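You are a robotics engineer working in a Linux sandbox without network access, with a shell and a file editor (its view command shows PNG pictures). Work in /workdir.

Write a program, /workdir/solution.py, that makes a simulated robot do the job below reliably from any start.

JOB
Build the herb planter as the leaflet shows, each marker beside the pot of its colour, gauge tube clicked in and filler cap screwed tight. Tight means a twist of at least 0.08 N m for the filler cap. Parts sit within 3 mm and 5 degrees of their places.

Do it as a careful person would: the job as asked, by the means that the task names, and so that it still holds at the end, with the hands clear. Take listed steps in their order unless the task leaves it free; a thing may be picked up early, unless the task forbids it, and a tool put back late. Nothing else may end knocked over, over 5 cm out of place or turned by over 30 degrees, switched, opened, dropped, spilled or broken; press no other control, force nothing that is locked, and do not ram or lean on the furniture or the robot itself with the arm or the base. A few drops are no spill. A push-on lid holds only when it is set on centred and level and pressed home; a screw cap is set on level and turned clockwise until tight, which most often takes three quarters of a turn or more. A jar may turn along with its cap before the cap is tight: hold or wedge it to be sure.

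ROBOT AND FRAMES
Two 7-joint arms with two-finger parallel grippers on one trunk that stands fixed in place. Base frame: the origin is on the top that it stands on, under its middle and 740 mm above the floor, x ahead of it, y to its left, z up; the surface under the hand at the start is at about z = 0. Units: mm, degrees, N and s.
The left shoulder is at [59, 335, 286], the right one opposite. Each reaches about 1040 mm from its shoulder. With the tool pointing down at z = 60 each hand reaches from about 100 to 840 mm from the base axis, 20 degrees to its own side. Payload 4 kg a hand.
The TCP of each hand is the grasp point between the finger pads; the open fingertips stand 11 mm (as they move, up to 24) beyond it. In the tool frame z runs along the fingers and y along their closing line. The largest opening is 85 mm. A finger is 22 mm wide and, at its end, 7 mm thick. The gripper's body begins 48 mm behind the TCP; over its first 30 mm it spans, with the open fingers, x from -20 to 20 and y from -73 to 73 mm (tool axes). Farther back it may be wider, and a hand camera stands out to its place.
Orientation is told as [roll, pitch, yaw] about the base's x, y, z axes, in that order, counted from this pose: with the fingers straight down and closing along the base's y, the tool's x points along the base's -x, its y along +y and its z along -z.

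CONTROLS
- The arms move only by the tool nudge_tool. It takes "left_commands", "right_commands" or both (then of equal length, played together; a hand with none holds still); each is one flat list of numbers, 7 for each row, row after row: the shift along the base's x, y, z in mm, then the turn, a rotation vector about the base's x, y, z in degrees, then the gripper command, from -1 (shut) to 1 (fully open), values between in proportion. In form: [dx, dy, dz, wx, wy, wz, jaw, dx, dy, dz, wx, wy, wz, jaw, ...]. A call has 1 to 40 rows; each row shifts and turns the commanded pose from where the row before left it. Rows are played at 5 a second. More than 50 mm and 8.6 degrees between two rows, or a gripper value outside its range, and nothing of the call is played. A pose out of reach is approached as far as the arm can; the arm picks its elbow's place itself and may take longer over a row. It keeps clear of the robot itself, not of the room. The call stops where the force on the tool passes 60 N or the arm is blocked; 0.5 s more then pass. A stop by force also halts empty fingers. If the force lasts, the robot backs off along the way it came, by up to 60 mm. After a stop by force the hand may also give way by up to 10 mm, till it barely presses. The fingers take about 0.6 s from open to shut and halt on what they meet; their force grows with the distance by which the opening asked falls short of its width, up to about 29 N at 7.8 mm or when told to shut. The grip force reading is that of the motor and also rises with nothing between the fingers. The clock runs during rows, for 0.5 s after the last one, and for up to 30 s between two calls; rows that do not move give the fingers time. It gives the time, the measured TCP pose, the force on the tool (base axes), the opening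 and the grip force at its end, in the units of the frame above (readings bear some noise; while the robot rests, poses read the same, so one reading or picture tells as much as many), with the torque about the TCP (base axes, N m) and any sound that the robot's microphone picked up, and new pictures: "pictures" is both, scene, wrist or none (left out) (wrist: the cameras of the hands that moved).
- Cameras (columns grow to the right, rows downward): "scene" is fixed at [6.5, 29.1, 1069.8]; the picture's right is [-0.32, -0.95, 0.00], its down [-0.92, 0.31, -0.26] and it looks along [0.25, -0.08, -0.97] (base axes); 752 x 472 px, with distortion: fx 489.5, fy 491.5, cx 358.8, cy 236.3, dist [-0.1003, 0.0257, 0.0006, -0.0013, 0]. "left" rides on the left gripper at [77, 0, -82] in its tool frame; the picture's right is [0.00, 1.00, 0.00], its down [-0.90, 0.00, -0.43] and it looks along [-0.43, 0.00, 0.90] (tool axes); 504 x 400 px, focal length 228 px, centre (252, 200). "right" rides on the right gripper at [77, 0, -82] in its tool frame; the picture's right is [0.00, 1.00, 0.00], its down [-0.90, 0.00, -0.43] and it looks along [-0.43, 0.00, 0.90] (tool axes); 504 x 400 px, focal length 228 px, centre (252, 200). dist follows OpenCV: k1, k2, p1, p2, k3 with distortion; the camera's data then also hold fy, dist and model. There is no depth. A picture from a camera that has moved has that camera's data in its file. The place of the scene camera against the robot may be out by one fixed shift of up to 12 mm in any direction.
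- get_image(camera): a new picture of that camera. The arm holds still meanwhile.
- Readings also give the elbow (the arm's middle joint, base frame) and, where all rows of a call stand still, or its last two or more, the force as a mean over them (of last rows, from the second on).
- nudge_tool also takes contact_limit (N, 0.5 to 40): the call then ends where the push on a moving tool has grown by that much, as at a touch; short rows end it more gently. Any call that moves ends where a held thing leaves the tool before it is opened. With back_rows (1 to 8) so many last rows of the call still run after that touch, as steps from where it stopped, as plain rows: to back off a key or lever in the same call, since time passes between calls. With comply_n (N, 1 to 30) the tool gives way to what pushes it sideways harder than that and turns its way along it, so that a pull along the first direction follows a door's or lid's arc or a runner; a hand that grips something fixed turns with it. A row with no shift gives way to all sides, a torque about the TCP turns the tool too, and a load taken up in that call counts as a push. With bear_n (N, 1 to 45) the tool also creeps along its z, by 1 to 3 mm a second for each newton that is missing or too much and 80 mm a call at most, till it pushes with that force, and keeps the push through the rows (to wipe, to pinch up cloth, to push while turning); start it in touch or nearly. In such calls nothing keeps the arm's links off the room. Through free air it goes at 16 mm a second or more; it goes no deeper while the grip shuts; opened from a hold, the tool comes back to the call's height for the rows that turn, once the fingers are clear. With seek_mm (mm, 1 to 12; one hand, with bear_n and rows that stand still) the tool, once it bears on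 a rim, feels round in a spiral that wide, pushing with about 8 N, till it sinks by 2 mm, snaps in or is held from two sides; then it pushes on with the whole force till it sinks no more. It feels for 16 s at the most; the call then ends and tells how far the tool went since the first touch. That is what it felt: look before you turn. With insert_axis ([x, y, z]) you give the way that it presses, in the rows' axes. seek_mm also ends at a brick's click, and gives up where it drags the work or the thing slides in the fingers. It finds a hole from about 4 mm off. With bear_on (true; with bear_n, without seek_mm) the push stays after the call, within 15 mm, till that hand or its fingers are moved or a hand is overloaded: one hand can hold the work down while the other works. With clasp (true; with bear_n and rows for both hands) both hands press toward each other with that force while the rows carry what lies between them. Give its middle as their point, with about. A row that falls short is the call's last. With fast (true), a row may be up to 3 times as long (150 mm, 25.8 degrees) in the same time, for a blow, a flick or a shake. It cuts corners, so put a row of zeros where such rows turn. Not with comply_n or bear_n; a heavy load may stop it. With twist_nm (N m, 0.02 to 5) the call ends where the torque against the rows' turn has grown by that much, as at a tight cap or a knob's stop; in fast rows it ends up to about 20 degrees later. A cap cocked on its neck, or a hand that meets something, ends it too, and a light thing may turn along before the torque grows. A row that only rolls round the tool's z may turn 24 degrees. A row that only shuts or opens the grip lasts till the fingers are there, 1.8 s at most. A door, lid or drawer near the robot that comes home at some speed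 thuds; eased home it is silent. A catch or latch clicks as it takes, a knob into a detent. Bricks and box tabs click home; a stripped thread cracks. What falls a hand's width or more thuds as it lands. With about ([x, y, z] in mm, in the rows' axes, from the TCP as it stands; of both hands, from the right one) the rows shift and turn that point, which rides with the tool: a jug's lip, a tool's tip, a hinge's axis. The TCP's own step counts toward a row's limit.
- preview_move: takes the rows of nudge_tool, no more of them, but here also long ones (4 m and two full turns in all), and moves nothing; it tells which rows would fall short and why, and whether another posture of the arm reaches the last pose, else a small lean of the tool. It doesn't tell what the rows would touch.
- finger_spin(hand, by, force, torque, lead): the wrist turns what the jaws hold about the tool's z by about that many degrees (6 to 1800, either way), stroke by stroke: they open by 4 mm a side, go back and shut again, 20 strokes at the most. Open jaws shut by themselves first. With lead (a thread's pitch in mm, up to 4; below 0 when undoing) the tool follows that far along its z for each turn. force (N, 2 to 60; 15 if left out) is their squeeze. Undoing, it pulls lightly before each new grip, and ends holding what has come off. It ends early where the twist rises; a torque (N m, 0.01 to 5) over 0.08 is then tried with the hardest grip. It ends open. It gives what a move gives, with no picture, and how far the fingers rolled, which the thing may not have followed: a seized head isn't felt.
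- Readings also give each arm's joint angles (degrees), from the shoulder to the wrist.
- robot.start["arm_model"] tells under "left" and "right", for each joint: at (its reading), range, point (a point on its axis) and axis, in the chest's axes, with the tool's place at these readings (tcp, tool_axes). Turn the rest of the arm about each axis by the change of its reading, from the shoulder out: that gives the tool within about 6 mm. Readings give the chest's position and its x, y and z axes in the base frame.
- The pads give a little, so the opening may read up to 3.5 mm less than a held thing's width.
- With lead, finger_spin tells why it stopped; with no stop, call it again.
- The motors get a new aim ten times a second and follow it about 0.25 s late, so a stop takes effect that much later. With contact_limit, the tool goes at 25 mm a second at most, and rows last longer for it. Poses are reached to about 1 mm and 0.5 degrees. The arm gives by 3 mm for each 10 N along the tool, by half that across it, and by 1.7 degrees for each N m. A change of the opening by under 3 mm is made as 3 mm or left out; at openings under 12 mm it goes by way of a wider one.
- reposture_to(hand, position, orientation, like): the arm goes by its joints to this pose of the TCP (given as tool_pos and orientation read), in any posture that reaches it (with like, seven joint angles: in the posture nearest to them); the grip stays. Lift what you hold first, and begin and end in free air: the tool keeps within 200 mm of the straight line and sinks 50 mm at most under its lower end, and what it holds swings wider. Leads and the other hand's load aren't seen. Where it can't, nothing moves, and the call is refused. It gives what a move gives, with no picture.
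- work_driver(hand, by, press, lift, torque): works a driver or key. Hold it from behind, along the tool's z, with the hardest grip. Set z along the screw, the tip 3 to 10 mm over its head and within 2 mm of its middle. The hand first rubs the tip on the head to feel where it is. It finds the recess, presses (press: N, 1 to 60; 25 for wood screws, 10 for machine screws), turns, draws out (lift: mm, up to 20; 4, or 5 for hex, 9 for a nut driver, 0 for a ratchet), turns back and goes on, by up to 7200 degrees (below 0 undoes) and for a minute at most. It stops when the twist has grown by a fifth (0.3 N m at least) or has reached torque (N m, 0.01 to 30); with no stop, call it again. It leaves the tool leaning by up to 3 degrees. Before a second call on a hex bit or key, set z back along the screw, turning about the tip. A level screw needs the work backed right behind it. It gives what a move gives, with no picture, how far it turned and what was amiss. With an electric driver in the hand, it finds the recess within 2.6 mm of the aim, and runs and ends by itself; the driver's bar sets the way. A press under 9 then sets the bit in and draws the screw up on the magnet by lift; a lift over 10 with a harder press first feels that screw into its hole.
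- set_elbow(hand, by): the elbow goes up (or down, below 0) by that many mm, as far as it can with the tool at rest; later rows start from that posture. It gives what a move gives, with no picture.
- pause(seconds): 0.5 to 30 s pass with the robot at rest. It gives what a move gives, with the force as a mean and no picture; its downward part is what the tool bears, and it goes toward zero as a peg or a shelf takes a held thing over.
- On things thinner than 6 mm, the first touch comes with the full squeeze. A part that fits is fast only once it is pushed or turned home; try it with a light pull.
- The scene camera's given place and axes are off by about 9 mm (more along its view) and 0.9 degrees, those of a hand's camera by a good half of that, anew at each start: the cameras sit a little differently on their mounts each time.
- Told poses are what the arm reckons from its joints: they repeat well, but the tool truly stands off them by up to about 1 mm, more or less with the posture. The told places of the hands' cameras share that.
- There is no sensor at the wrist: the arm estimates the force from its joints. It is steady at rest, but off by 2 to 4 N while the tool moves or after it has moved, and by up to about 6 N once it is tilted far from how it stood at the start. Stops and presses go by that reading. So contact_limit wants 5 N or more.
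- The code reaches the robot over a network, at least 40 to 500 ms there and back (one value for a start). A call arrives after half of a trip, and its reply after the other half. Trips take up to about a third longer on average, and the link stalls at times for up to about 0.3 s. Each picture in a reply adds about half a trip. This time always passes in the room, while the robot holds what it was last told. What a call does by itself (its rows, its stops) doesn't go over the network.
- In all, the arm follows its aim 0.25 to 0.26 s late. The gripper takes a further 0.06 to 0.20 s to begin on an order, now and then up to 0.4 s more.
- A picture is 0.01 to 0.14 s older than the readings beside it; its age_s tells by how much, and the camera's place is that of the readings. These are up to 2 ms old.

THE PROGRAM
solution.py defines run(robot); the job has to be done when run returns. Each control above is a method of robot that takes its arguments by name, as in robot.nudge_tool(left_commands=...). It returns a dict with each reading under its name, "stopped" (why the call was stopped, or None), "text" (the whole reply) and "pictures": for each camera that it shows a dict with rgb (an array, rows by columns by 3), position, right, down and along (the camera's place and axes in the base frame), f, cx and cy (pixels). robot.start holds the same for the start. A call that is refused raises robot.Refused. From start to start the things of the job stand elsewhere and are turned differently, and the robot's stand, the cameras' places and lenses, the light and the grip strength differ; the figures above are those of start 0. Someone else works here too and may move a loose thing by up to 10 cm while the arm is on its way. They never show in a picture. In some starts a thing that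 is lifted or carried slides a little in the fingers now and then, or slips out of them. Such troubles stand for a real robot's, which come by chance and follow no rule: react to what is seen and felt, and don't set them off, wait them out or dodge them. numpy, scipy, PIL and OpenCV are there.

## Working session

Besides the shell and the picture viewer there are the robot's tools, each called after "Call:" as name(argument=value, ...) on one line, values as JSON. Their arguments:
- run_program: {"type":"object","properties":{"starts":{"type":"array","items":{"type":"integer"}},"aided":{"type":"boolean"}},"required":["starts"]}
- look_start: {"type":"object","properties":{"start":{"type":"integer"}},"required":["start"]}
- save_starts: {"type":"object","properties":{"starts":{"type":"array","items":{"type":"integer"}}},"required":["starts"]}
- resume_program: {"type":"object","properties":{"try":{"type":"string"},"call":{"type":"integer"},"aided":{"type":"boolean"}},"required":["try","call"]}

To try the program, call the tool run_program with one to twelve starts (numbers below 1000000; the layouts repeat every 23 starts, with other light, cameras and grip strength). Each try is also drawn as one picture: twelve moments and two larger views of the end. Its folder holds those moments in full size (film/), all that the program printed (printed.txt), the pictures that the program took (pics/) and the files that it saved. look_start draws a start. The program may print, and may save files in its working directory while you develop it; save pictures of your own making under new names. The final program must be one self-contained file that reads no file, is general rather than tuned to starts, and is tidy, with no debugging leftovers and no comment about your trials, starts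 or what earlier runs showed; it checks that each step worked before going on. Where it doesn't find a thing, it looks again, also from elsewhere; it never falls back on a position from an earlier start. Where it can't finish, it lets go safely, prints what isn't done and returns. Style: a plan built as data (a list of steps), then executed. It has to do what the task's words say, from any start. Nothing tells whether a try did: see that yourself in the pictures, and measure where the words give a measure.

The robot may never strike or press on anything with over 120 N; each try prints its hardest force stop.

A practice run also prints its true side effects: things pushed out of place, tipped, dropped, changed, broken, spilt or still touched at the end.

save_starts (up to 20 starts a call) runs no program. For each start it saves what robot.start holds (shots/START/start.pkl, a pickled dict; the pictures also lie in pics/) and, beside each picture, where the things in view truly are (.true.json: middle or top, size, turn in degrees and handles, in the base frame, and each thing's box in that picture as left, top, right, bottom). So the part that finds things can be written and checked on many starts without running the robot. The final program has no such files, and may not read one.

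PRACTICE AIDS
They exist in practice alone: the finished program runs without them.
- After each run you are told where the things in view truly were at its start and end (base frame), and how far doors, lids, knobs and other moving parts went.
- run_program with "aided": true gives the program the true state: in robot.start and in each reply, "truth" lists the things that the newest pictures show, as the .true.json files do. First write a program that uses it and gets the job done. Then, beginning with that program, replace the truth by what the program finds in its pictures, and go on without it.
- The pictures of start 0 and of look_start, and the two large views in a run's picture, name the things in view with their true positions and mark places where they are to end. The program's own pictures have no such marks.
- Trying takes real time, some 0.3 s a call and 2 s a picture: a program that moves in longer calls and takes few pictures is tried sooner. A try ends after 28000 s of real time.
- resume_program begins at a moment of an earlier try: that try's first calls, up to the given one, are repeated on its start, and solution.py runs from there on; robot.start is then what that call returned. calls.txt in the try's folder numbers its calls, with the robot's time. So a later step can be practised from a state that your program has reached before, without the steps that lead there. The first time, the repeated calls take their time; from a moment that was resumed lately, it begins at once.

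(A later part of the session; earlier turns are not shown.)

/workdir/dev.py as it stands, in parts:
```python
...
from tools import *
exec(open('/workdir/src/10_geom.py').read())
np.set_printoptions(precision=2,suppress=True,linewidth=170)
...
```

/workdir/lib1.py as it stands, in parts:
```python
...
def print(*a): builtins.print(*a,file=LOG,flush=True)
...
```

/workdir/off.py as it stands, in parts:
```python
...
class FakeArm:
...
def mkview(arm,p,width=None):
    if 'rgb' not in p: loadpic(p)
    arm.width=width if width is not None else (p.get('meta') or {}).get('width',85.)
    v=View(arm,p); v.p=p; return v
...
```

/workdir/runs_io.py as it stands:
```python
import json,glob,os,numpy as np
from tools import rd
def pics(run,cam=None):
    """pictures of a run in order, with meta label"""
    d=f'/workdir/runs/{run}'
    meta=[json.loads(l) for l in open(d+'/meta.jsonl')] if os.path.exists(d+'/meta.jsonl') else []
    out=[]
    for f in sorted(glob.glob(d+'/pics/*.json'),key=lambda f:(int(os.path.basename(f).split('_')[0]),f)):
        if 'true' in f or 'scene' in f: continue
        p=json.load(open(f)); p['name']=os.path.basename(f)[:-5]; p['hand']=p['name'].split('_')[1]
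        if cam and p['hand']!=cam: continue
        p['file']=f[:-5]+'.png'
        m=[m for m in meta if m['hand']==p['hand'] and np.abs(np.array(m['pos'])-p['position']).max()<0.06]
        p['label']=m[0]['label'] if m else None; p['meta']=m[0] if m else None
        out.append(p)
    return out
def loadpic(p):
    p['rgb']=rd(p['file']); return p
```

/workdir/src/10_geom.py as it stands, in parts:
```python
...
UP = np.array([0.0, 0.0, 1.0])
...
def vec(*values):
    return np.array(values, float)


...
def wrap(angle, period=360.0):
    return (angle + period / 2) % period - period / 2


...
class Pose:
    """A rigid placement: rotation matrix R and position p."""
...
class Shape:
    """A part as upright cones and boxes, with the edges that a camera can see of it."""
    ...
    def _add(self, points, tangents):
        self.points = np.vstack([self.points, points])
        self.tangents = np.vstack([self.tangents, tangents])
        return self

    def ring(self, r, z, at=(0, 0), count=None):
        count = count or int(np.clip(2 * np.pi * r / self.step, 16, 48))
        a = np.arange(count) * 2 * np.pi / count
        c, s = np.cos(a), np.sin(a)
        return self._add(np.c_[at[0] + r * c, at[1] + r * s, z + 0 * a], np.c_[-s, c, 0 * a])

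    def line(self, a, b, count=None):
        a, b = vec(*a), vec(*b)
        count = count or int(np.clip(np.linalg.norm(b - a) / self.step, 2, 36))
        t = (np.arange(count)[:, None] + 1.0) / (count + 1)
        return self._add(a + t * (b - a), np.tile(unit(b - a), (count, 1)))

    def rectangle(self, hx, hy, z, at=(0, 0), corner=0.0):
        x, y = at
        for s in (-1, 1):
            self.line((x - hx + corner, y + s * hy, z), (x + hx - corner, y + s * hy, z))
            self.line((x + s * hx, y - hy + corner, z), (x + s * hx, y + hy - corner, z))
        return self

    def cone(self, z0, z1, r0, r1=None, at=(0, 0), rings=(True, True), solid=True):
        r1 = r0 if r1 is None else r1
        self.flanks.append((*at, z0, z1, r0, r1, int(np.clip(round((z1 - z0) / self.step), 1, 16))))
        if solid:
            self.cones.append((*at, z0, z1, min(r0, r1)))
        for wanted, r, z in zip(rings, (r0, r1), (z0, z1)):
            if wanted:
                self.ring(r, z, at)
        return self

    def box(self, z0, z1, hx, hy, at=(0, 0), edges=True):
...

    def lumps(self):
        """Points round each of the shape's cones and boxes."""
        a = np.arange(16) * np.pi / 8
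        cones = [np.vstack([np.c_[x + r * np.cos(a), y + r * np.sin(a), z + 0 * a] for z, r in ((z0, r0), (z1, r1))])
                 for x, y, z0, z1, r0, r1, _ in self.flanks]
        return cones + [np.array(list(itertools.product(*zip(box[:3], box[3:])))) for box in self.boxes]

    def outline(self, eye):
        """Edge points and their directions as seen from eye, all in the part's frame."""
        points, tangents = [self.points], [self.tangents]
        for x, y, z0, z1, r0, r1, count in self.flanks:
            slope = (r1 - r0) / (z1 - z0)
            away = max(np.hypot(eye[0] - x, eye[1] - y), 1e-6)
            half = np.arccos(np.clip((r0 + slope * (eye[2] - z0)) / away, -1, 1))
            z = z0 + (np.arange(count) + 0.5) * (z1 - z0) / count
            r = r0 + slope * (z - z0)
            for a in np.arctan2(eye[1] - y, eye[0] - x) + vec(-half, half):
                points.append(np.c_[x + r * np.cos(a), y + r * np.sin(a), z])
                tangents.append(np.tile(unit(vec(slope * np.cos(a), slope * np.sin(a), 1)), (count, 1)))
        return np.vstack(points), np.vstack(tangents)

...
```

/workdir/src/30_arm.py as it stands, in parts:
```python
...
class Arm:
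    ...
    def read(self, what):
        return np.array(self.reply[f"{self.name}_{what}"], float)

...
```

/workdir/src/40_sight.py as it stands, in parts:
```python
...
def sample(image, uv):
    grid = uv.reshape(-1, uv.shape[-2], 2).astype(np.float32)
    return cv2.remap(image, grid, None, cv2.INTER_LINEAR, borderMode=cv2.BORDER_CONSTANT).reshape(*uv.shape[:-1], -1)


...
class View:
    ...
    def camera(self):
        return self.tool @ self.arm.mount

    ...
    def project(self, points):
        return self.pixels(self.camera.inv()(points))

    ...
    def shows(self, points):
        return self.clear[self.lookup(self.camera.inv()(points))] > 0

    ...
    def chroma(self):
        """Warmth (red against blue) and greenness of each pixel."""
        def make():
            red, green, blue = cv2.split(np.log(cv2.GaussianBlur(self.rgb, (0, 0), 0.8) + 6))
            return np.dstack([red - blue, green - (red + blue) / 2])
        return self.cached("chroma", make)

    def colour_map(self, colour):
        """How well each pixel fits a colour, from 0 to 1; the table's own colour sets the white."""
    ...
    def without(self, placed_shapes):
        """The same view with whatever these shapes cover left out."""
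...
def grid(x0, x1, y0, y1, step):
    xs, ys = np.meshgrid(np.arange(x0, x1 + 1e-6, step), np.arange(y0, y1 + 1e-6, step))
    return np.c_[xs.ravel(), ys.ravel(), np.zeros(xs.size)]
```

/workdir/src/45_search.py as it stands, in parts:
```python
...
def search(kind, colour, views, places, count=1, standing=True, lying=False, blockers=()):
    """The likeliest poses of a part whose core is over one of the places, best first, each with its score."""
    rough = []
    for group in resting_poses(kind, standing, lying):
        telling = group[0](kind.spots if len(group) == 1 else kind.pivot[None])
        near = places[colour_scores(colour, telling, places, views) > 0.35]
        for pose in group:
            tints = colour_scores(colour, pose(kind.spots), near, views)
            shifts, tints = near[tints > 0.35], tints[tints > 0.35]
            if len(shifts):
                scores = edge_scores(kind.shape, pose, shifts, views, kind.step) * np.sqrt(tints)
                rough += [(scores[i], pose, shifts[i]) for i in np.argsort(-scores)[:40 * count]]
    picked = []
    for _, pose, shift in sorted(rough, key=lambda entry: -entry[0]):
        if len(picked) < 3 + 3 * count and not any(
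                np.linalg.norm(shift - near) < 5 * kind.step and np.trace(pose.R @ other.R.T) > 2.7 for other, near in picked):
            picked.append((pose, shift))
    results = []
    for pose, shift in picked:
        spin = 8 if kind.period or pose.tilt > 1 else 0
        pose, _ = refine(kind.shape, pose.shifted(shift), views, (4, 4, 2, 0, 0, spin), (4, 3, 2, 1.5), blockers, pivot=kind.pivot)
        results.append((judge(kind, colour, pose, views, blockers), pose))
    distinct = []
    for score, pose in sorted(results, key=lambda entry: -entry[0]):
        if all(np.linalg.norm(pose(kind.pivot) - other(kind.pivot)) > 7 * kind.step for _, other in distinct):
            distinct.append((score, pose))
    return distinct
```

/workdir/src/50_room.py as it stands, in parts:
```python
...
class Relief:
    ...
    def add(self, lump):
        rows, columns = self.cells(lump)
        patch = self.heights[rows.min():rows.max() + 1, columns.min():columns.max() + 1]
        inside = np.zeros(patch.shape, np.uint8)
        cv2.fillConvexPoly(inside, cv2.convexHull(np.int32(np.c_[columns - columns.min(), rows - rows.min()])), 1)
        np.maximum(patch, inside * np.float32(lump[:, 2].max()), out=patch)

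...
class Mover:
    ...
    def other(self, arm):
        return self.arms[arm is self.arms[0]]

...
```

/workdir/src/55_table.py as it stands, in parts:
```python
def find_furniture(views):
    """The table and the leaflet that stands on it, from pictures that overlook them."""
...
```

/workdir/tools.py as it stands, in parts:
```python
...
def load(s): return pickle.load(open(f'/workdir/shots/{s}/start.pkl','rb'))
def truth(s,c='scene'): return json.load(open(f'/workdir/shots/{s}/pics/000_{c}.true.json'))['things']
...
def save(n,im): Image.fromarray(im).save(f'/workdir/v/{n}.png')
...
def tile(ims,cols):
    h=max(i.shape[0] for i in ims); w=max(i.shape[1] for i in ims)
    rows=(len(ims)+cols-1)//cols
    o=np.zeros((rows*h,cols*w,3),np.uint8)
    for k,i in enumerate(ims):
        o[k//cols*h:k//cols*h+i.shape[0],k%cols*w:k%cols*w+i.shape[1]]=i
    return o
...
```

View /workdir/v/a.png

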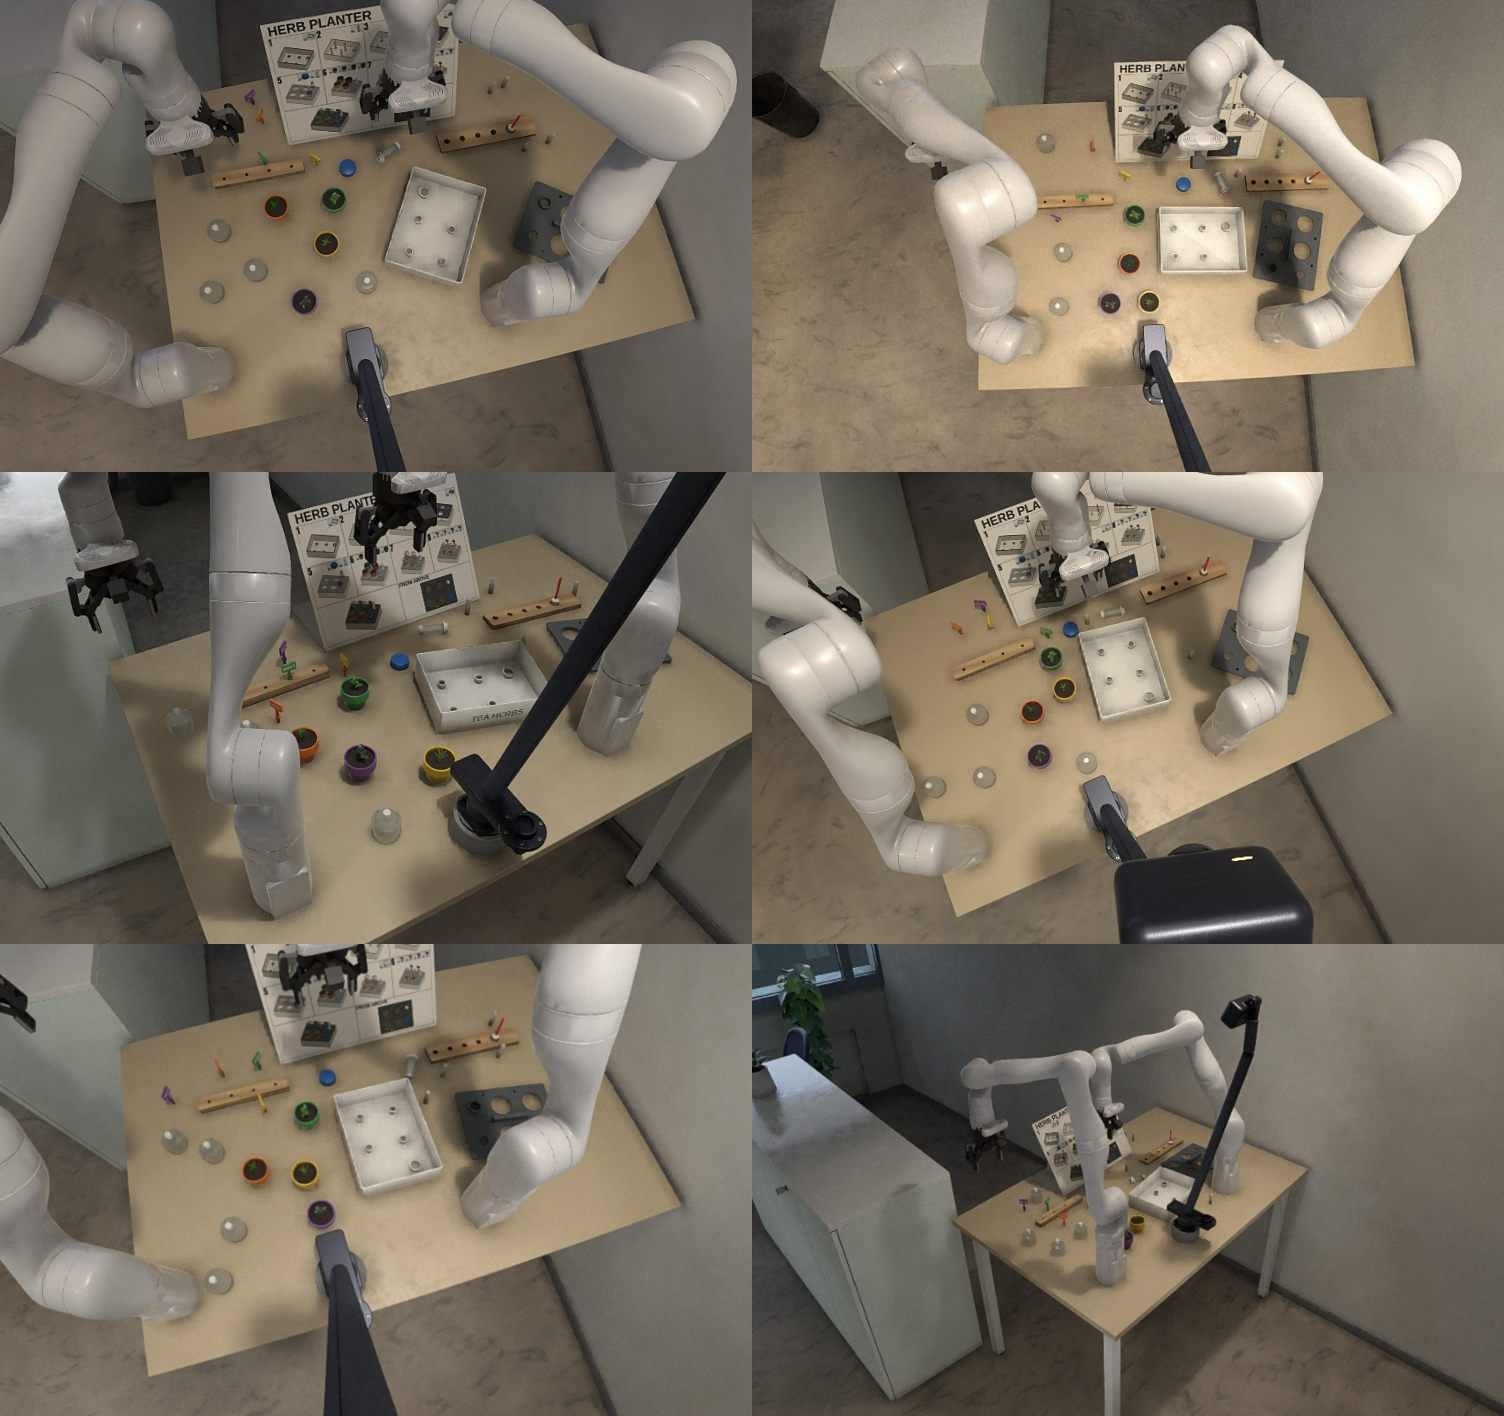

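```bash
cd /workdir && cat runs/010_start0/log.txt | cut -c1-230 | head -24; echo; cat runs/011_start0/log.txt | cut -c1-200 | head -24; head -5 runs/009_start0/calls.txt | cut -c1-200; python3 -c "
from tools import *
s=load(0); print([k for k in s])"
```

```text
bear t 250.7 pos [ 265.6 -266.6   94.6] ori [   0.1   -0.1 -179.8] F [-0.1 -0.3  7.2] T [-0.05  0.11  0.19] w 40.4 gf 29.3 | 
roll [ 27.7  13.4  13.1 144.8  -8.1  22.5 -52.3] t 253.2 pos [ 265.7 -266.6   94.2] ori [  0.1  -0.1 135.2] F [-1.2 -0.9  6.3] T [0.23 0.03 0.13] w 40.4 gf 28.7 | 
roll [ 29.9  13.5  15.8 145.  -10.1  22.3 -95.1] t 255.6 pos [ 265.7 -266.4   93.8] ori [ 0.1 -0.2 90. ] F [-0.4 -0.7  5.2] T [0.4  0.06 0.29] w 40.4 gf 28.9 | 
roll [  29.6   13.4   15.5  145.2  -10.1   21.9 -140.1] t 258.0 pos [ 265.7 -266.4   93.5] ori [ 0.1 -0.2 45. ] F [ 0.6 -1.5  6.5] T [ 0.09 -0.08  0.26] w 40.4 gf 28.7 | 
open t 259.8 pos [ 265.7 -266.3   93.4] ori [ 0.1 -0.2 44.9] F [ 0.2 -0.7 -0.5] T [ 0.12 -0.08  0.26] w 54.5 gf 0.1 | 
back [-37.3  52.7 -91.2 143.5  65.   61.6  35.2] t 264.4 pos [ 265.  -266.3   91.6] ori [  0.1  -0.2 -44.6] F [-0.5  0.2 -1.2] T [ 0.14 -0.23  0.09] w 54.5 gf 0.0 | 
shut t 266.1 pos [ 265.3 -266.4   91.8] ori [  0.    0.  -44.8] F [-1.6 -0.1 -0.9] T [ 0.18 -0.39  0.09] w 40.4 gf 28.7 | 
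bear t 267.5 pos [ 265.4 -266.4   91.8] ori [  0.    0.  -44.8] F [-2.4 -1.2  5.7] T [ 0.19 -0.37  0.12] w 40.4 gf 28.9 | 
roll [-37.8  46.2 -85.4 143.3  63.   53.9  10.5] t 269.5 pos [ 265.4 -266.3   91.5] ori [  0.   -0.1 -74.8] F [-0.5 -2.3  6.5] T [0.21 0.   0.06] w 40.4 gf 29.0 | 
roll [-37.   39.4 -78.7 143.3  59.9  46.1 -13.3] t 271.5 pos [ 265.5 -266.3   91.3] ori [   0.     0.  -104.7] F [ 0.9 -3.3  6.2] T [0.25 0.22 0.2 ] w 40.4 gf 28.5 | 
roll [-34.5  32.8 -70.6 143.3  55.   38.6 -35.7] t 273.4 pos [ 265.6 -266.3   90.6] ori [   0.    -0.1 -134.9] F [-0.8 -1.2  6.8] T [ 0.31 -0.05  0.35] w 40.4 gf 28.6 | 
roll [-30.2  27.  -61.4 143.4  48.2  32.4 -56.8] t 275.5 pos [ 265.7 -266.3   90.4] ori [   0.    -0.1 -165. ] F [-1.4 -1.7  7.2] T [ 0.23 -0.24  0.07] w 40.4 gf 28.6 | 
roll [-24.2  22.7 -51.7 143.6  40.4  27.8 -77.1] t 277.6 pos [ 265.7 -266.3   90.1] ori [  0.    0.  165.2] F [-1.3 -1.9  6.8] T [0.21 0.   0.02] w 40.4 gf 28.6 | 
roll [-17.   19.5 -41.6 143.9  32.1  24.7 -97.7] t 280.0 pos [ 265.6 -266.4   90. ] ori [  0.    0.  134.9] F [-0.7 -0.8  4.4] T [0.24 0.21 0.27] w 40.4 gf 29.0 | 
roll [  -9.3   17.4  -31.6  144.1   24.    22.7 -118.5] t 282.0 pos [ 265.6 -266.4   89.7] ori [  0.    0.  104.9] F [-1.9 -2.3  6.8] T [ 0.49 -0.22  0.32] w 40.4 gf 29.0 | 
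roll [  -1.2   16.   -21.7  144.4   16.1   21.4 -139.7] t 283.9 pos [ 265.7 -266.4   89.5] ori [ 0.  0. 75.] F [-2.1 -1.6  6.7] T [ 0.4  -0.1   0.16] w 40.4 gf 28.9 | 
roll [   6.9   15.   -11.8  144.8    8.7   20.6 -161.3] t 286.3 pos [ 265.7 -266.1   89.4] ori [-0.1 -0.1 45.2] F [ 0.7 -1.2  5.9] T [0.25 0.01 0.1 ] w 40.4 gf 28.8 | 
open t 288.1 pos [ 265.7 -266.1   89.3] ori [ 0.  -0.1 45.2] F [ 0.1  0.2 -0.8] T [ 0.3  -0.07  0.08] w 54.5 gf 0.0 | 
back [-36.8  54.7 -91.2 143.6  66.3  62.9  33.8] t 292.7 pos [ 265.3 -266.5   87. ] ori [ -0.1   0.1 -44.8] F [ 2.  -0.4 -1.1] T [ 0.2   0.08 -0.08] w 54.5 gf 0.0 | 
shut t 294.4 pos [ 265.4 -266.5   87.6] ori [  0.    0.  -44.9] F [ 1.4 -0.7 -0.6] T [ 0.15 -0.08 -0.05] w 40.4 gf 29.3 | 
bear t 295.8 pos [ 265.4 -266.5   87.5] ori [  0.    0.  -44.9] F [ 0.6 -1.9  6.3] T [ 0.19 -0.07 -0.06] w 40.4 gf 28.3 | 
roll [-37.   52.9 -90.  143.6  65.9  60.9  28.8] t 297.0 pos [ 265.5 -266.2   87.7] ori [  0.   0. -51.] F [ 0.  -0.9 -0.9] T [ 0.18 -0.21  0.  ] w 40.4 gf 28.4 | stopped in row 2 (right hand): the torque grew by the amount asked;
more [-37.1  52.2 -89.4 143.6  65.7  60.1  26.1] t 299.0 pos [ 265.4 -266.1   87.6] ori [  0.    0.  -54.1] F [-0.3 -1.2 -1.6] T [ 0.19 -0.19  0.08] w 40.4 gf 29.0 | 
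more [-37.1  51.6 -88.9 143.6  65.6  59.4  23.7] t 301.1 pos [ 265.4 -266.1   87.6] ori [  0.   0. -57.] F [ 0.4 -1.7 -1.4] T [ 0.25 -0.17  0.11] w 40.4 gf 28.7 | 

bear t 306.5 pos [ 265.6 -266.4   87.4] ori [  0.    0.  -62.9] F [ 0.6 -2.6  8. ] T [ 0.34 -0.09  0.1 ] w 40.4 gf 29.2 | 
roll t 308.4 pos [ 265.6 -266.2   87.5] ori [  0.    0.  -72.9] F [ 0.6 -1.9  5.9] T [ 0.32 -0.09  0.24] w 40.4 gf 28.2 | 
      truth planter tank [306.0, -180.0, 30.0] [-8.2  1.2 30. ] -90.0 0 [230.0, 176.0, 60.0]
      truth planter deck [306.0, -189.0, 69.0] [ 0.8  1.2 69. ] -90.0 0 [230.0, 176.0, 32.0]
roll t 310.4 pos [ 265.5 -266.1   87.4] ori [  0.    0.1 -82.7] F [ 0.6 -1.8  6.3] T [0.2  0.09 0.16] w 40.4 gf 29.0 | 
      truth planter tank [307.0, -180.0, 30.0] [-8.2  2.2 30. ] -90.0 0 [230.0, 176.0, 60.0]
      truth planter deck [307.0, -189.0, 69.0] [ 0.8  2.2 69. ] -91.0 0 [230.0, 176.0, 32.0]
roll t 312.5 pos [ 265.5 -266.4   87.4] ori [  0.    0.  -92.7] F [-0.1 -1.5  6.2] T [ 0.3  -0.12  0.24] w 40.4 gf 28.6 | 
      truth planter tank [307.0, -181.0, 30.0] [-7.2  2.2 30. ] -91.0 0 [230.0, 176.0, 60.0]
      truth planter deck [307.0, -189.0, 69.0] [ 0.8  2.2 69. ] -91.0 0 [230.0, 176.0, 32.0]
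roll t 314.4 pos [ 265.5 -266.3   87.5] ori [   0.     0.1 -103.1] F [-0.4 -2.1  3.3] T [ 0.23 -0.25  0.28] w 40.4 gf 28.7 | 
      truth planter tank [307.0, -181.0, 30.0] [-7.2  2.2 30. ] -91.0 0 [230.0, 176.0, 60.0]
      truth planter deck [307.0, -189.0, 69.0] [ 0.8  2.2 69. ] -91.0 0 [230.0, 176.0, 32.0]
roll t 316.3 pos [ 265.5 -266.2   87.5] ori [   0.     0.  -113.1] F [ 0.2 -1.3  5.6] T [ 0.28 -0.31  0.18] w 40.4 gf 28.8 | 
      truth planter tank [307.0, -181.0, 30.0] [-7.2  2.2 30. ] -91.0 0 [230.0, 176.0, 60.0]
      truth planter deck [307.0, -189.0, 69.0] [ 0.8  2.2 69. ] -91.0 0 [230.0, 176.0, 32.0]
roll t 318.2 pos [ 265.6 -266.    87.5] ori [   0.     0.1 -122.8] F [ 0.6 -1.2  7.6] T [0.21 0.06 0.24] w 40.4 gf 28.5 | 
      truth planter tank [307.0, -181.0, 30.0] [-7.2  2.2 30. ] -91.0 0 [230.0, 176.0, 60.0]
      truth planter deck [307.0, -189.0, 69.0] [ 0.8  2.2 69. ] -91.0 0 [230.0, 176.0, 32.0]
roll t 320.3 pos [ 265.6 -266.3   87.5] ori [   0.     0.1 -133.1] F [0.  0.6 6.9] T [0.07 0.09 0.1 ] w 40.4 gf 28.5 | 
      truth planter tank [307.0, -181.0, 30.0] [-7.2  2.2 30. ] -91.0 0 [230.0, 176.0, 60.0]
      truth planter deck [307.0, -189.0, 69.0] [ 0.8  2.2 69. ] -91.0 0 [230.0, 176.0, 32.0]
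roll t 322.2 pos [ 265.6 -266.1   87.5] ori [   0.     0.  -142.9] F [ 1.6 -1.7  5.1] T [ 0.36 -0.04  0.05] w 40.4 gf 28.7 | 
      truth planter tank [307.0, -181.0, 30.0] [-7.2  2.2 30. ] -91.0 0 [230.0, 176.0, 60.0]
1 1.3 s nudge_tool
2 2.5 s nudge_tool
3 11.2 s reposture_to
4 19.5 s reposture_to
5 22.8 s reposture_to
['stopped', 'text', 't', 'left_tool_pos', 'left_orientation', 'left_ft_force', 'left_ft_torque', 'left_gripper_width', 'left_grip_force', 'left_joint angles', 'left_elbow', 'right_tool_pos', 'right_orientation', 'right_ft_force', 'right_ft_torque', 'right_gripper_width', 'right_grip_force', 'right_joint angles', 'right_elbow', 'chest position', 'chest axes', 'pictures', 'arm_model']
```

```bash
cd /workdir && mkdir -p old && cp -r src old/src_ctx2 && git init -q 2>/dev/null; cat > .gitignore <<'E'
runs
shots
v
pics
__pycache__
old
start0
E
python3 - <<'E'
import re
p='src/10_geom.py'; s=open(p).read()
s=s.replace('''    def lumps(self):
''','''    def join(self, other, offset):
        """Take in another shape, shifted by offset."""
        x, y, z = offset
        self.flanks += [(a + x, b + y, z0 + z, z1 + z, *rest) for a, b, z0, z1, *rest in other.flanks]
        self.cones += [(a + x, b + y, z0 + z, z1 + z, r) for a, b, z0, z1, r in other.cones]
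        self.boxes += [tuple(np.add(box, (x, y, z, x, y, z))) for box in other.boxes]
        return self._add(other.points + offset, other.tangents)

    def lumps(self):
''')
open(p,'w').write(s)
E
cat > src/20_parts.py <<'E'


# ---------------------------------------------------------------- the planter, as the leaflet shows it

POT_HOLES = {"green": (-70, 40), "purple": (10, 40), "yellow": (-70, -40), "orange": (10, -40)}
MARKER_HOLES = {"green": (-34, 73), "purple": (46, 73), "yellow": (-34, -73), "orange": (46, -73)}
GAUGE_HOLE, FILLER_NECK = (78, 45), (78, -40)
TANK_FLOOR, SOCKET_TOP, TANK_RIM, DECK_LIP, DECK_TOP = 4.0, 16.0, 60.0, 7.0, 12.0


def tank_shape():
    shape = Shape(6).rectangle(115, 88, TANK_RIM, corner=8).rectangle(112.4, 85.4, TANK_RIM, corner=8)
    shape.rectangle(115, 88, 0, corner=8).box(0, TANK_FLOOR, 112, 85, edges=False)
    for side in (-1, 1):
        shape.box(0, TANK_RIM, 1.3, 88, (side * 113.7, 0), False).box(0, TANK_RIM, 115, 1.3, (0, side * 86.7), False)
    shape.step = 3
    for at, bore in [(at, 6.55) for at in POT_HOLES.values()] + [(GAUGE_HOLE, 10.0)]:
        shape.cone(TANK_FLOOR, SOCKET_TOP, bore + 2.9, at=at).ring(bore, SOCKET_TOP, at)
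    return shape


def deck_shape():
    shape = Shape(5).rectangle(115, 88, DECK_TOP, corner=8).box(0, DECK_TOP, 115, 88, edges=False)
    for at in POT_HOLES.values():
        shape.ring(24.7, DECK_TOP, at)
    for at in MARKER_HOLES.values():
        shape.ring(3.4, DECK_TOP, at, 10)
    shape.ring(11.3, DECK_TOP, GAUGE_HOLE).cone(DECK_TOP, 22, 14.8, at=FILLER_NECK, rings=(False, True))
    return shape.ring(12.1, 22, FILLER_NECK).box(DECK_TOP, 32, 45, 6, edges=False)


def leaflet_shape():
    shape = Shape(10)
    for a, b in (((0, -212, 0), (0, 212, 0)), ((0, -212, 298), (0, 212, 298)),
                 ((0, -212, 0), (0, -212, 298)), ((0, 212, 0), (0, 212, 298))):
        shape.line(a, b)
    for z in range(0, 298, 10):
        shape.box(z, z + 10, 4, 214, (4, 0), False)
    return shape


def circle(r, z, count=8):
    a = np.arange(count) * 2 * np.pi / count
    return np.c_[r * np.cos(a), r * np.sin(a), z + 0 * a]


def on_axis(*heights):
    return np.outer(heights, UP)


def patch(xs, ys, z):
    return vec(*[(x, y, z) for x in xs for y in ys])


@dataclass
class Grip:
    """How the fingers take a part. They close along its y when it stands and along its x when it lies."""
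    width: float
    tips: float                                 # how far down the standing part the fingertips go
    leans: tuple = (0, 12, -12, 25, -25)
    offsets: tuple = (0,)                       # places along the part's x
    lying_width: float = 0
    lying_at: float = 0                         # place along the lying part


@dataclass(eq=False)
class Kind:
    """What is known of a sort of part. Its frame has its origin under its foot and z up along it."""
    name: str
    shape: Shape
    core: float                 # height of the point by which it is looked for
    spots: np.ndarray           # points that show its colour
    sure: float                 # score from which it counts as seen
    step: float                 # mm between the places tried in a search
    period: float = 0           # turn about z after which it looks the same; 0 if round
    lying: tuple = ()           # (tilt, height of the core) of each way it may lie
    grip: Grip = None

    @property
    def pivot(self):
        return UP * self.core


LEAFLET = leaflet_shape()
TABLE = Shape(25).rectangle(405, 600, 0)
STAND = Shape().cone(0, 100, 52).box(60, 125, 98, 28, (-8, 0)).cone(0, 260, 50, at=(60, 330)).cone(0, 260, 50, at=(60, -330))

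TANK = Kind("tank", tank_shape(), 60, patch((-100, -50, 0, 50, 100), (-74, 0, 74), 60), 0.35, 6, 360)
DECK = Kind("deck", deck_shape(), 12, patch((-105, -30, 50, 105), (-78, -8, 8, 78), 12), 0.3, 6, 360,
            grip=Grip(12, 16, (0, 10, -10, 20, -20, 30, -30)))
FLOAT_RACK = Kind("float rack", Shape(6).box(0, 14, 125, 24.7), 14, patch(range(-112, 113, 32), (-17, 17), 14), 0.3, 5, 180)
MARKER_RACK = Kind("marker rack", Shape(6).box(0, 19, 111, 15.7), 19, patch(range(-98, 99, 28), (-9, 9), 19), 0.3, 5, 180)
WICK = Kind("wick", Shape(2.5).cone(1, 44.5, 6), 30, on_axis(15, 25, 35, 42), 0.28, 2, lying=((90, 6),),
            grip=Grip(12, 26, lying_width=12, lying_at=33))
FLOAT = Kind("float", Shape(2.5).cone(0, 19, 9).cone(19, 25, 9, 3, rings=(False, False)).cone(25, 79.6, 2.8, rings=(False, True)),
             58, on_axis(40, 50, 60, 70, 77), 0.3, 2, lying=((90, 9),), grip=Grip(5.6, 60, lying_width=5.6, lying_at=45))
CAP = Kind("filler cap", Shape(3).cone(0, 15.3, 20.3), 8, circle(13, 12), 0.35, 3, grip=Grip(40.6, 4.5, (0, 12, -12)))
TUBE = Kind("gauge tube", Shape(2.5).cone(0, 6.5, 9.4, 10.5, rings=(True, False)).cone(6.5, 10.2, 14.7)
            .cone(10.2, 56, 10.3, rings=(False, False)).cone(56, 64.4, 10.6), 33, on_axis(4, 9, 20, 33, 45, 60), 0.42, 2.5,
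            lying=((95.2, 13.2),), grip=Grip(21, 44, lying_width=20.4, lying_at=40))
POT = Kind("pot", Shape(4).cone(0, 28.4, 19.7, 25, rings=(True, False)).cone(28.4, 46.2, 28.5).ring(25.2, 46.2)
           .cone(46.2, 71, 14, rings=(False, False), solid=False, edges=False), 30, circle(27, 45, 12), 0.35, 3, grip=Grip(57, 34))
DOME = Kind("dome", Shape(3).cone(0, 36.5, 24.2, rings=(True, False), solid=False)
            .cone(36.5, 44.5, 24.2, 15.5, rings=(False, False), solid=False).cone(44.5, 57, 6.8),
            25, np.vstack([circle(14, 20, 6), on_axis(50, 56)]), 0.42, 2.5, grip=Grip(13.6, 46))
MARKER = Kind("marker", Shape(2).cone(0, 15, 2.8, rings=(True, False)).cone(15, 17.5, 5.5)
              .cone(17.5, 37.4, 2.8, rings=(False, False)).box(37.4, 54.4, 14.8, 2.4), 46,
              vec((-10, 0, 47), (10, 0, 47), (0, 0, 42), (0, 0, 52), (0, 0, 28), (0, 0, 16)), 0.3, 2, 180, ((94, 3.5),),
              Grip(4.8, 40, offsets=(0, 4, -4), lying_width=29.6, lying_at=46))
E
python3 - <<'E'
p='/workdir/src/10_geom.py'; s=open(p).read()
s=s.replace('''rings=(True, True), solid=True):
        r1 = r0 if r1 is None else r1
        self.flanks.append((*at, z0, z1, r0, r1, int(np.clip(round((z1 - z0) / self.step), 1, 16))))''','''rings=(True, True), solid=True, edges=True):
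        r1 = r0 if r1 is None else r1
        self.flanks.append((*at, z0, z1, r0, r1, int(np.clip(round((z1 - z0) / self.step), 1, 16)) * edges))''')
s=s.replace("z = z0 + (np.arange(count) + 0.5) * (z1 - z0) / count","z = z0 + (np.arange(count) + 0.5) * (z1 - z0) / max(count, 1)")
open(p,'w').write(s)
p='/workdir/src/45_search.py'; s=open(p).read()
s=s.replace('''            shifts, tints = near[tints > 0.35], tints[tints > 0.35]
''','''            best = np.argsort(-tints)[:min((tints > 0.35).sum(), 12000 // len(group))]
            shifts, tints = near[best], tints[best]
''')
open(p,'w').write(s)
E
cat > b8.py <<'E'
from off import *
# tank from a single uncalibrated park view
for run in ['008_start17','008_start2','008_start7','008_start9','012_start0','012_start17','012_start4']:
    vs=[]
    for h in ('right','left'):
        a=FakeArm(h); ps=[p for p in pics(run,h) if p['label']]
        ps=[p for p in ps if p['label']=='park'] or ps[:1]
        vs.append(mkview(a,ps[0],85.))
    table,leaflet,s=find_furniture(vs)
    tk=[t for t in truth(int(run.split('start')[1])) if 'tank' in t['name']][0]
    print(run,table.p,s,[v.camera.p for v in vs][0])
    for v in vs:
        g=table(grid(-200,150,-500,500,20)); v.arm.tint=np.median(sample(v.chroma(),v.project(g)[None])[0][v.shows(g)],0)
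        t0=time.time()
        r=search(TANK,'pale',[v.without([(LEAFLET,leaflet),(STAND,Pose())])],table(grid(-330,330,-520,520,6)))
        print('   ',v.arm.name,'%.1fs'%(time.time()-t0),[(round(s,2),(p.p[:2]-tk['centre'][:2]).round(),round(wrap(p.yaw-tk['yaw']))) for s,p in r[:3]])
E
python3 b8.py
```

```text
008_start17 [333.14 109.53   0.  ] 0.5965744594050318 [ 482.6 -330.3  676.3]
    right 0.8s [(np.float64(0.33), array([ -75., -233.]), -166), (np.float64(0.28), array([ 66., -13.]), 180), (np.float64(0.28), array([37., 21.]), -91)]
    left 0.5s [(np.float64(0.38), array([ -76., -291.]), -80), (np.float64(0.35), array([ -59., -236.]), -86), (np.float64(0.31), array([ -77., -366.]), 106)]
008_start2 [ 336.18 -187.86    0.  ] 0.43569122549962974 [ 483.4 -330.3  676.2]
    right 0.6s [(np.float64(0.77), array([ -2., -10.]), -1), (np.float64(0.53), array([  5., -70.]), 179), (np.float64(0.3), array([-40., -42.]), -90)]
    left 0.6s [(np.float64(0.75), array([-0., -1.]), -1), (np.float64(0.53), array([  6., -60.]), 179)]
008_start7 [ 336.15 -187.91    0.  ] 0.4250649966729853 [ 482.4 -330.7  676.4]
    right 0.6s [(np.float64(0.7), array([ 8., -1.]), 0)]
    left 0.4s [(np.float64(0.59), array([5., 2.]), -1), (np.float64(0.53), array([ 7., 59.]), -180), (np.float64(0.39), array([-24., -40.]), -89)]
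008_start9 [ 328.29 -190.05    0.  ] 0.4150173439968284 [ 481.8 -330.4  677.4]
    right 0.8s [(np.float64(0.36), array([  8., -13.]), -11), (np.float64(0.35), array([-60.,  -6.]), 179), (np.float64(0.23), array([  9., -83.]), -3)]
    left 0.7s [(np.float64(0.19), array([ 42., -72.]), 91), (np.float64(0.17), array([ 11., -43.]), 1), (np.float64(0.09), array([434., 156.]), -97)]
012_start0 [ 337.69 -185.01    0.  ] 0.31988951642299585 [ 467.2 -330.7  699.5]
    right 0.5s [(np.float64(0.7), array([10.,  3.]), 1), (np.float64(0.36), array([39., 33.]), 90), (np.float64(0.33), array([ 11., -76.]), 1)]
    left 0.6s [(np.float64(0.69), array([ 5., 10.]), 0), (np.float64(0.53), array([ 5., 68.]), -180), (np.float64(0.42), array([-30.,  36.]), 90)]
012_start17 [333.44 109.68   0.  ] 0.5993620483983358 [ 467.9 -330.1  699.5]
    right 0.8s [(np.float64(0.31), array([ -78., -232.]), -166), (np.float64(0.3), array([36., 19.]), -91)]
    left 0.6s [(np.float64(0.17), array([ 83., -18.]), 92), (np.float64(0.17), array([  16., -160.]), -163), (np.float64(0.13), array([115.,  18.]), -92)]
012_start4 [ 333.51 -186.78    0.  ] 0.3488434232815148 [ 468.2 -329.4  699.5]
    right 0.6s [(np.float64(0.74), array([-5., -0.]), 0)]
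    left 0.5s [(np.float64(0.64), array([-4., -6.]), 1), (np.float64(0.58), array([-29.,  29.]), -90), (np.float64(0.36), array([11., 52.]), 174)]
```

```bash
cd /workdir && cat > b9.py <<'E'
from off import *
ims=[]
for run in ['008_start17','008_start9','012_start17']:
    for h in ('right','left'):
        a=FakeArm(h); ps=[p for p in pics(run,h) if p['label']]
        ps=[p for p in ps if p['label']=='park'] or ps[:1]
        v=mkview(a,ps[0],85.)
        g=grid(130,480,-400,300,20); v.arm.tint=np.median(sample(v.chroma(),v.project(g)[None])[0][v.shows(g)],0)
        print(run,h,a.tint)
        if h=='right': ims+= [v.rgb[:300].astype(np.uint8), np.uint8(255*v.colour_map('pale'))[:300,:,None].repeat(3,2)]
save('a',tile(ims,2))
E
python3 b9.py
```

```text
008_start17 right [0.42 0.03]
008_start17 left [0.35 0.04]
008_start9 right [0.34 0.05]
008_start9 left [0.35 0.02]
012_start17 right [0.42 0.03]
012_start17 left [0.38 0.05]
```

View /workdir/v/a.png

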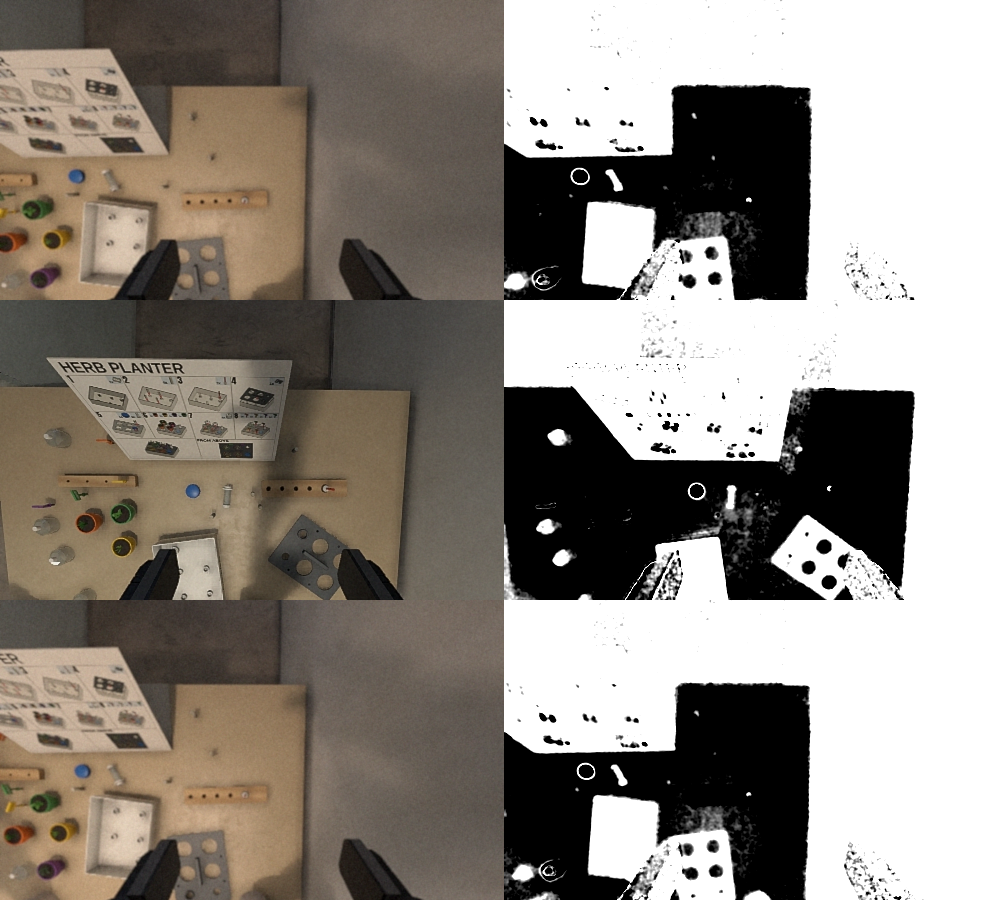

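```bash
cd /workdir && cat > b8.py <<'E'
from off import *
for run in ['012_start0','012_start17','012_start4']:
    vs=[]
    for h in ('right','left'):
        a=FakeArm(h); vs+=[mkview(a,p,85.) for p in pics(run,h) if p['label'] in ('park','survey')]
        g=grid(130,480,-400,300,20); a.tint=np.median(np.vstack([sample(v.chroma(),v.project(g)[None])[0][v.shows(g)] for v in vs if v.arm is a]),0)
    table,leaflet,s=find_furniture([v for v in vs if v.p['label']=='park'])
    tk=[t for t in truth(int(run.split('start')[1])) if 'tank' in t['name']][0]
    print(run,table.p,s)
    ws=[v.without([(LEAFLET,leaflet),(STAND,Pose())]) for v in vs if v.p['label']=='survey']
    for vv in [ws]+[[v] for v in ws]:
        t0=time.time()
        r=search(TANK,'pale',vv,table(grid(-330,330,-520,520,6)))
        print('   ',len(vv),vv[0].arm.name,'%.1fs'%(time.time()-t0),[(float(round(s,2)),*(p.p[:2]-tk['centre'][:2]).round().tolist(),round(wrap(p.yaw-tk['yaw']))) for s,p in r[:3]])
E
python3 b8.py
```

```text
012_start0 [ 337.69 -185.01    0.  ] 0.31988951642299585
    9 right 5.4s [(0.52, 4.0, -7.0, 0), (0.36, 4.0, 53.0, -180), (0.24, -101.0, -354.0, -82)]
    1 right 0.5s [(0.29, -110.0, -369.0, 100), (0.25, -166.0, -379.0, -82)]
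    1 right 0.7s [(0.38, 3.0, -27.0, -180), (0.3, 48.0, -37.0, -90)]
    1 right 0.9s [(0.51, 4.0, 53.0, 179), (0.28, -101.0, -350.0, -86), (0.19, 79.0, -9.0, -2)]
    1 right 0.5s [(0.64, 6.0, -6.0, 2), (0.42, 4.0, 53.0, -180), (0.39, -25.0, 23.0, -89)]
    1 right 0.6s [(0.7, 5.0, -8.0, 0), (0.54, 5.0, 52.0, -180), (0.38, 35.0, 22.0, 90)]
    1 right 0.5s [(0.63, -4.0, 7.0, 0), (0.46, 28.0, 34.0, 90), (0.3, -8.0, 64.0, -176)]
    1 left 0.0s []
    1 left 0.0s [(0.03, -99.0, 239.0, -44)]
    1 left 0.2s [(0.08, -21.0, 119.0, -86), (0.05, 83.0, 473.0, -87), (0.05, 138.0, 119.0, 88)]
012_start17 [333.44 109.68   0.  ] 0.5993620483983358
    9 right 5.0s [(0.51, 0.0, 1.0, 1), (0.33, 60.0, -6.0, -180)]
    1 right 0.6s [(0.15, -154.0, -245.0, 136)]
    1 right 0.7s [(0.51, -3.0, -6.0, 1), (0.27, -44.0, 30.0, -83), (0.21, -83.0, 8.0, -4)]
    1 right 0.8s [(0.3, 57.0, -11.0, -180), (0.16, -102.0, -234.0, 15), (0.16, -102.0, -291.0, 106)]
    1 right 0.6s [(0.64, 4.0, 1.0, 0), (0.35, 30.0, -32.0, 90), (0.25, 37.0, 44.0, 89)]
    1 left 0.1s [(0.05, 308.0, 427.0, 16), (0.0, 198.0, 201.0, -153)]
    1 left 0.4s [(0.14, 67.0, 98.0, -133), (0.11, -29.0, 92.0, 16)]
    1 left 0.5s [(0.51, 25.0, -24.0, 90), (0.42, 31.0, 32.0, -87), (0.24, 105.0, -35.0, 90)]
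    1 left 0.6s [(0.67, 0.0, 4.0, 0), (0.52, 58.0, -5.0, -180), (0.31, -74.0, 10.0, 7)]
    1 left 0.5s [(0.73, -1.0, 0.0, 0), (0.33, 61.0, -6.0, -180)]
012_start4 [ 333.51 -186.78    0.  ] 0.3488434232815148
    9 right 5.5s [(0.54, 1.0, -2.0, 0), (0.38, 6.0, 59.0, -179), (0.32, 36.0, 27.0, 90)]
    1 right 0.6s [(0.16, -24.0, -371.0, -19), (0.12, -74.0, -331.0, 67)]
    1 right 0.6s [(0.38, -1.0, -12.0, -180), (0.37, 82.0, -10.0, -9), (0.35, 46.0, -40.0, -91)]
    1 right 0.8s [(0.28, 15.0, 100.0, -18), (0.18, -19.0, -331.0, -20), (0.12, 78.0, -3.0, -1)]
    1 right 0.5s [(0.64, 0.0, 4.0, 0), (0.44, 36.0, 33.0, 89), (0.39, -23.0, 40.0, -90)]
    1 right 0.7s [(0.63, 1.0, -2.0, 0), (0.51, 8.0, 59.0, -180), (0.32, -12.0, -80.0, 0)]
    1 right 0.6s [(0.63, -1.0, -2.0, 1), (0.43, 35.0, 23.0, 90), (0.23, 24.0, -44.0, 95)]
    1 left 0.1s [(0.03, -110.0, 391.0, -113)]
    1 left 0.0s [(0.02, -118.0, 251.0, -99)]
    1 left 0.1s [(0.05, 329.0, 226.0, 4)]
```

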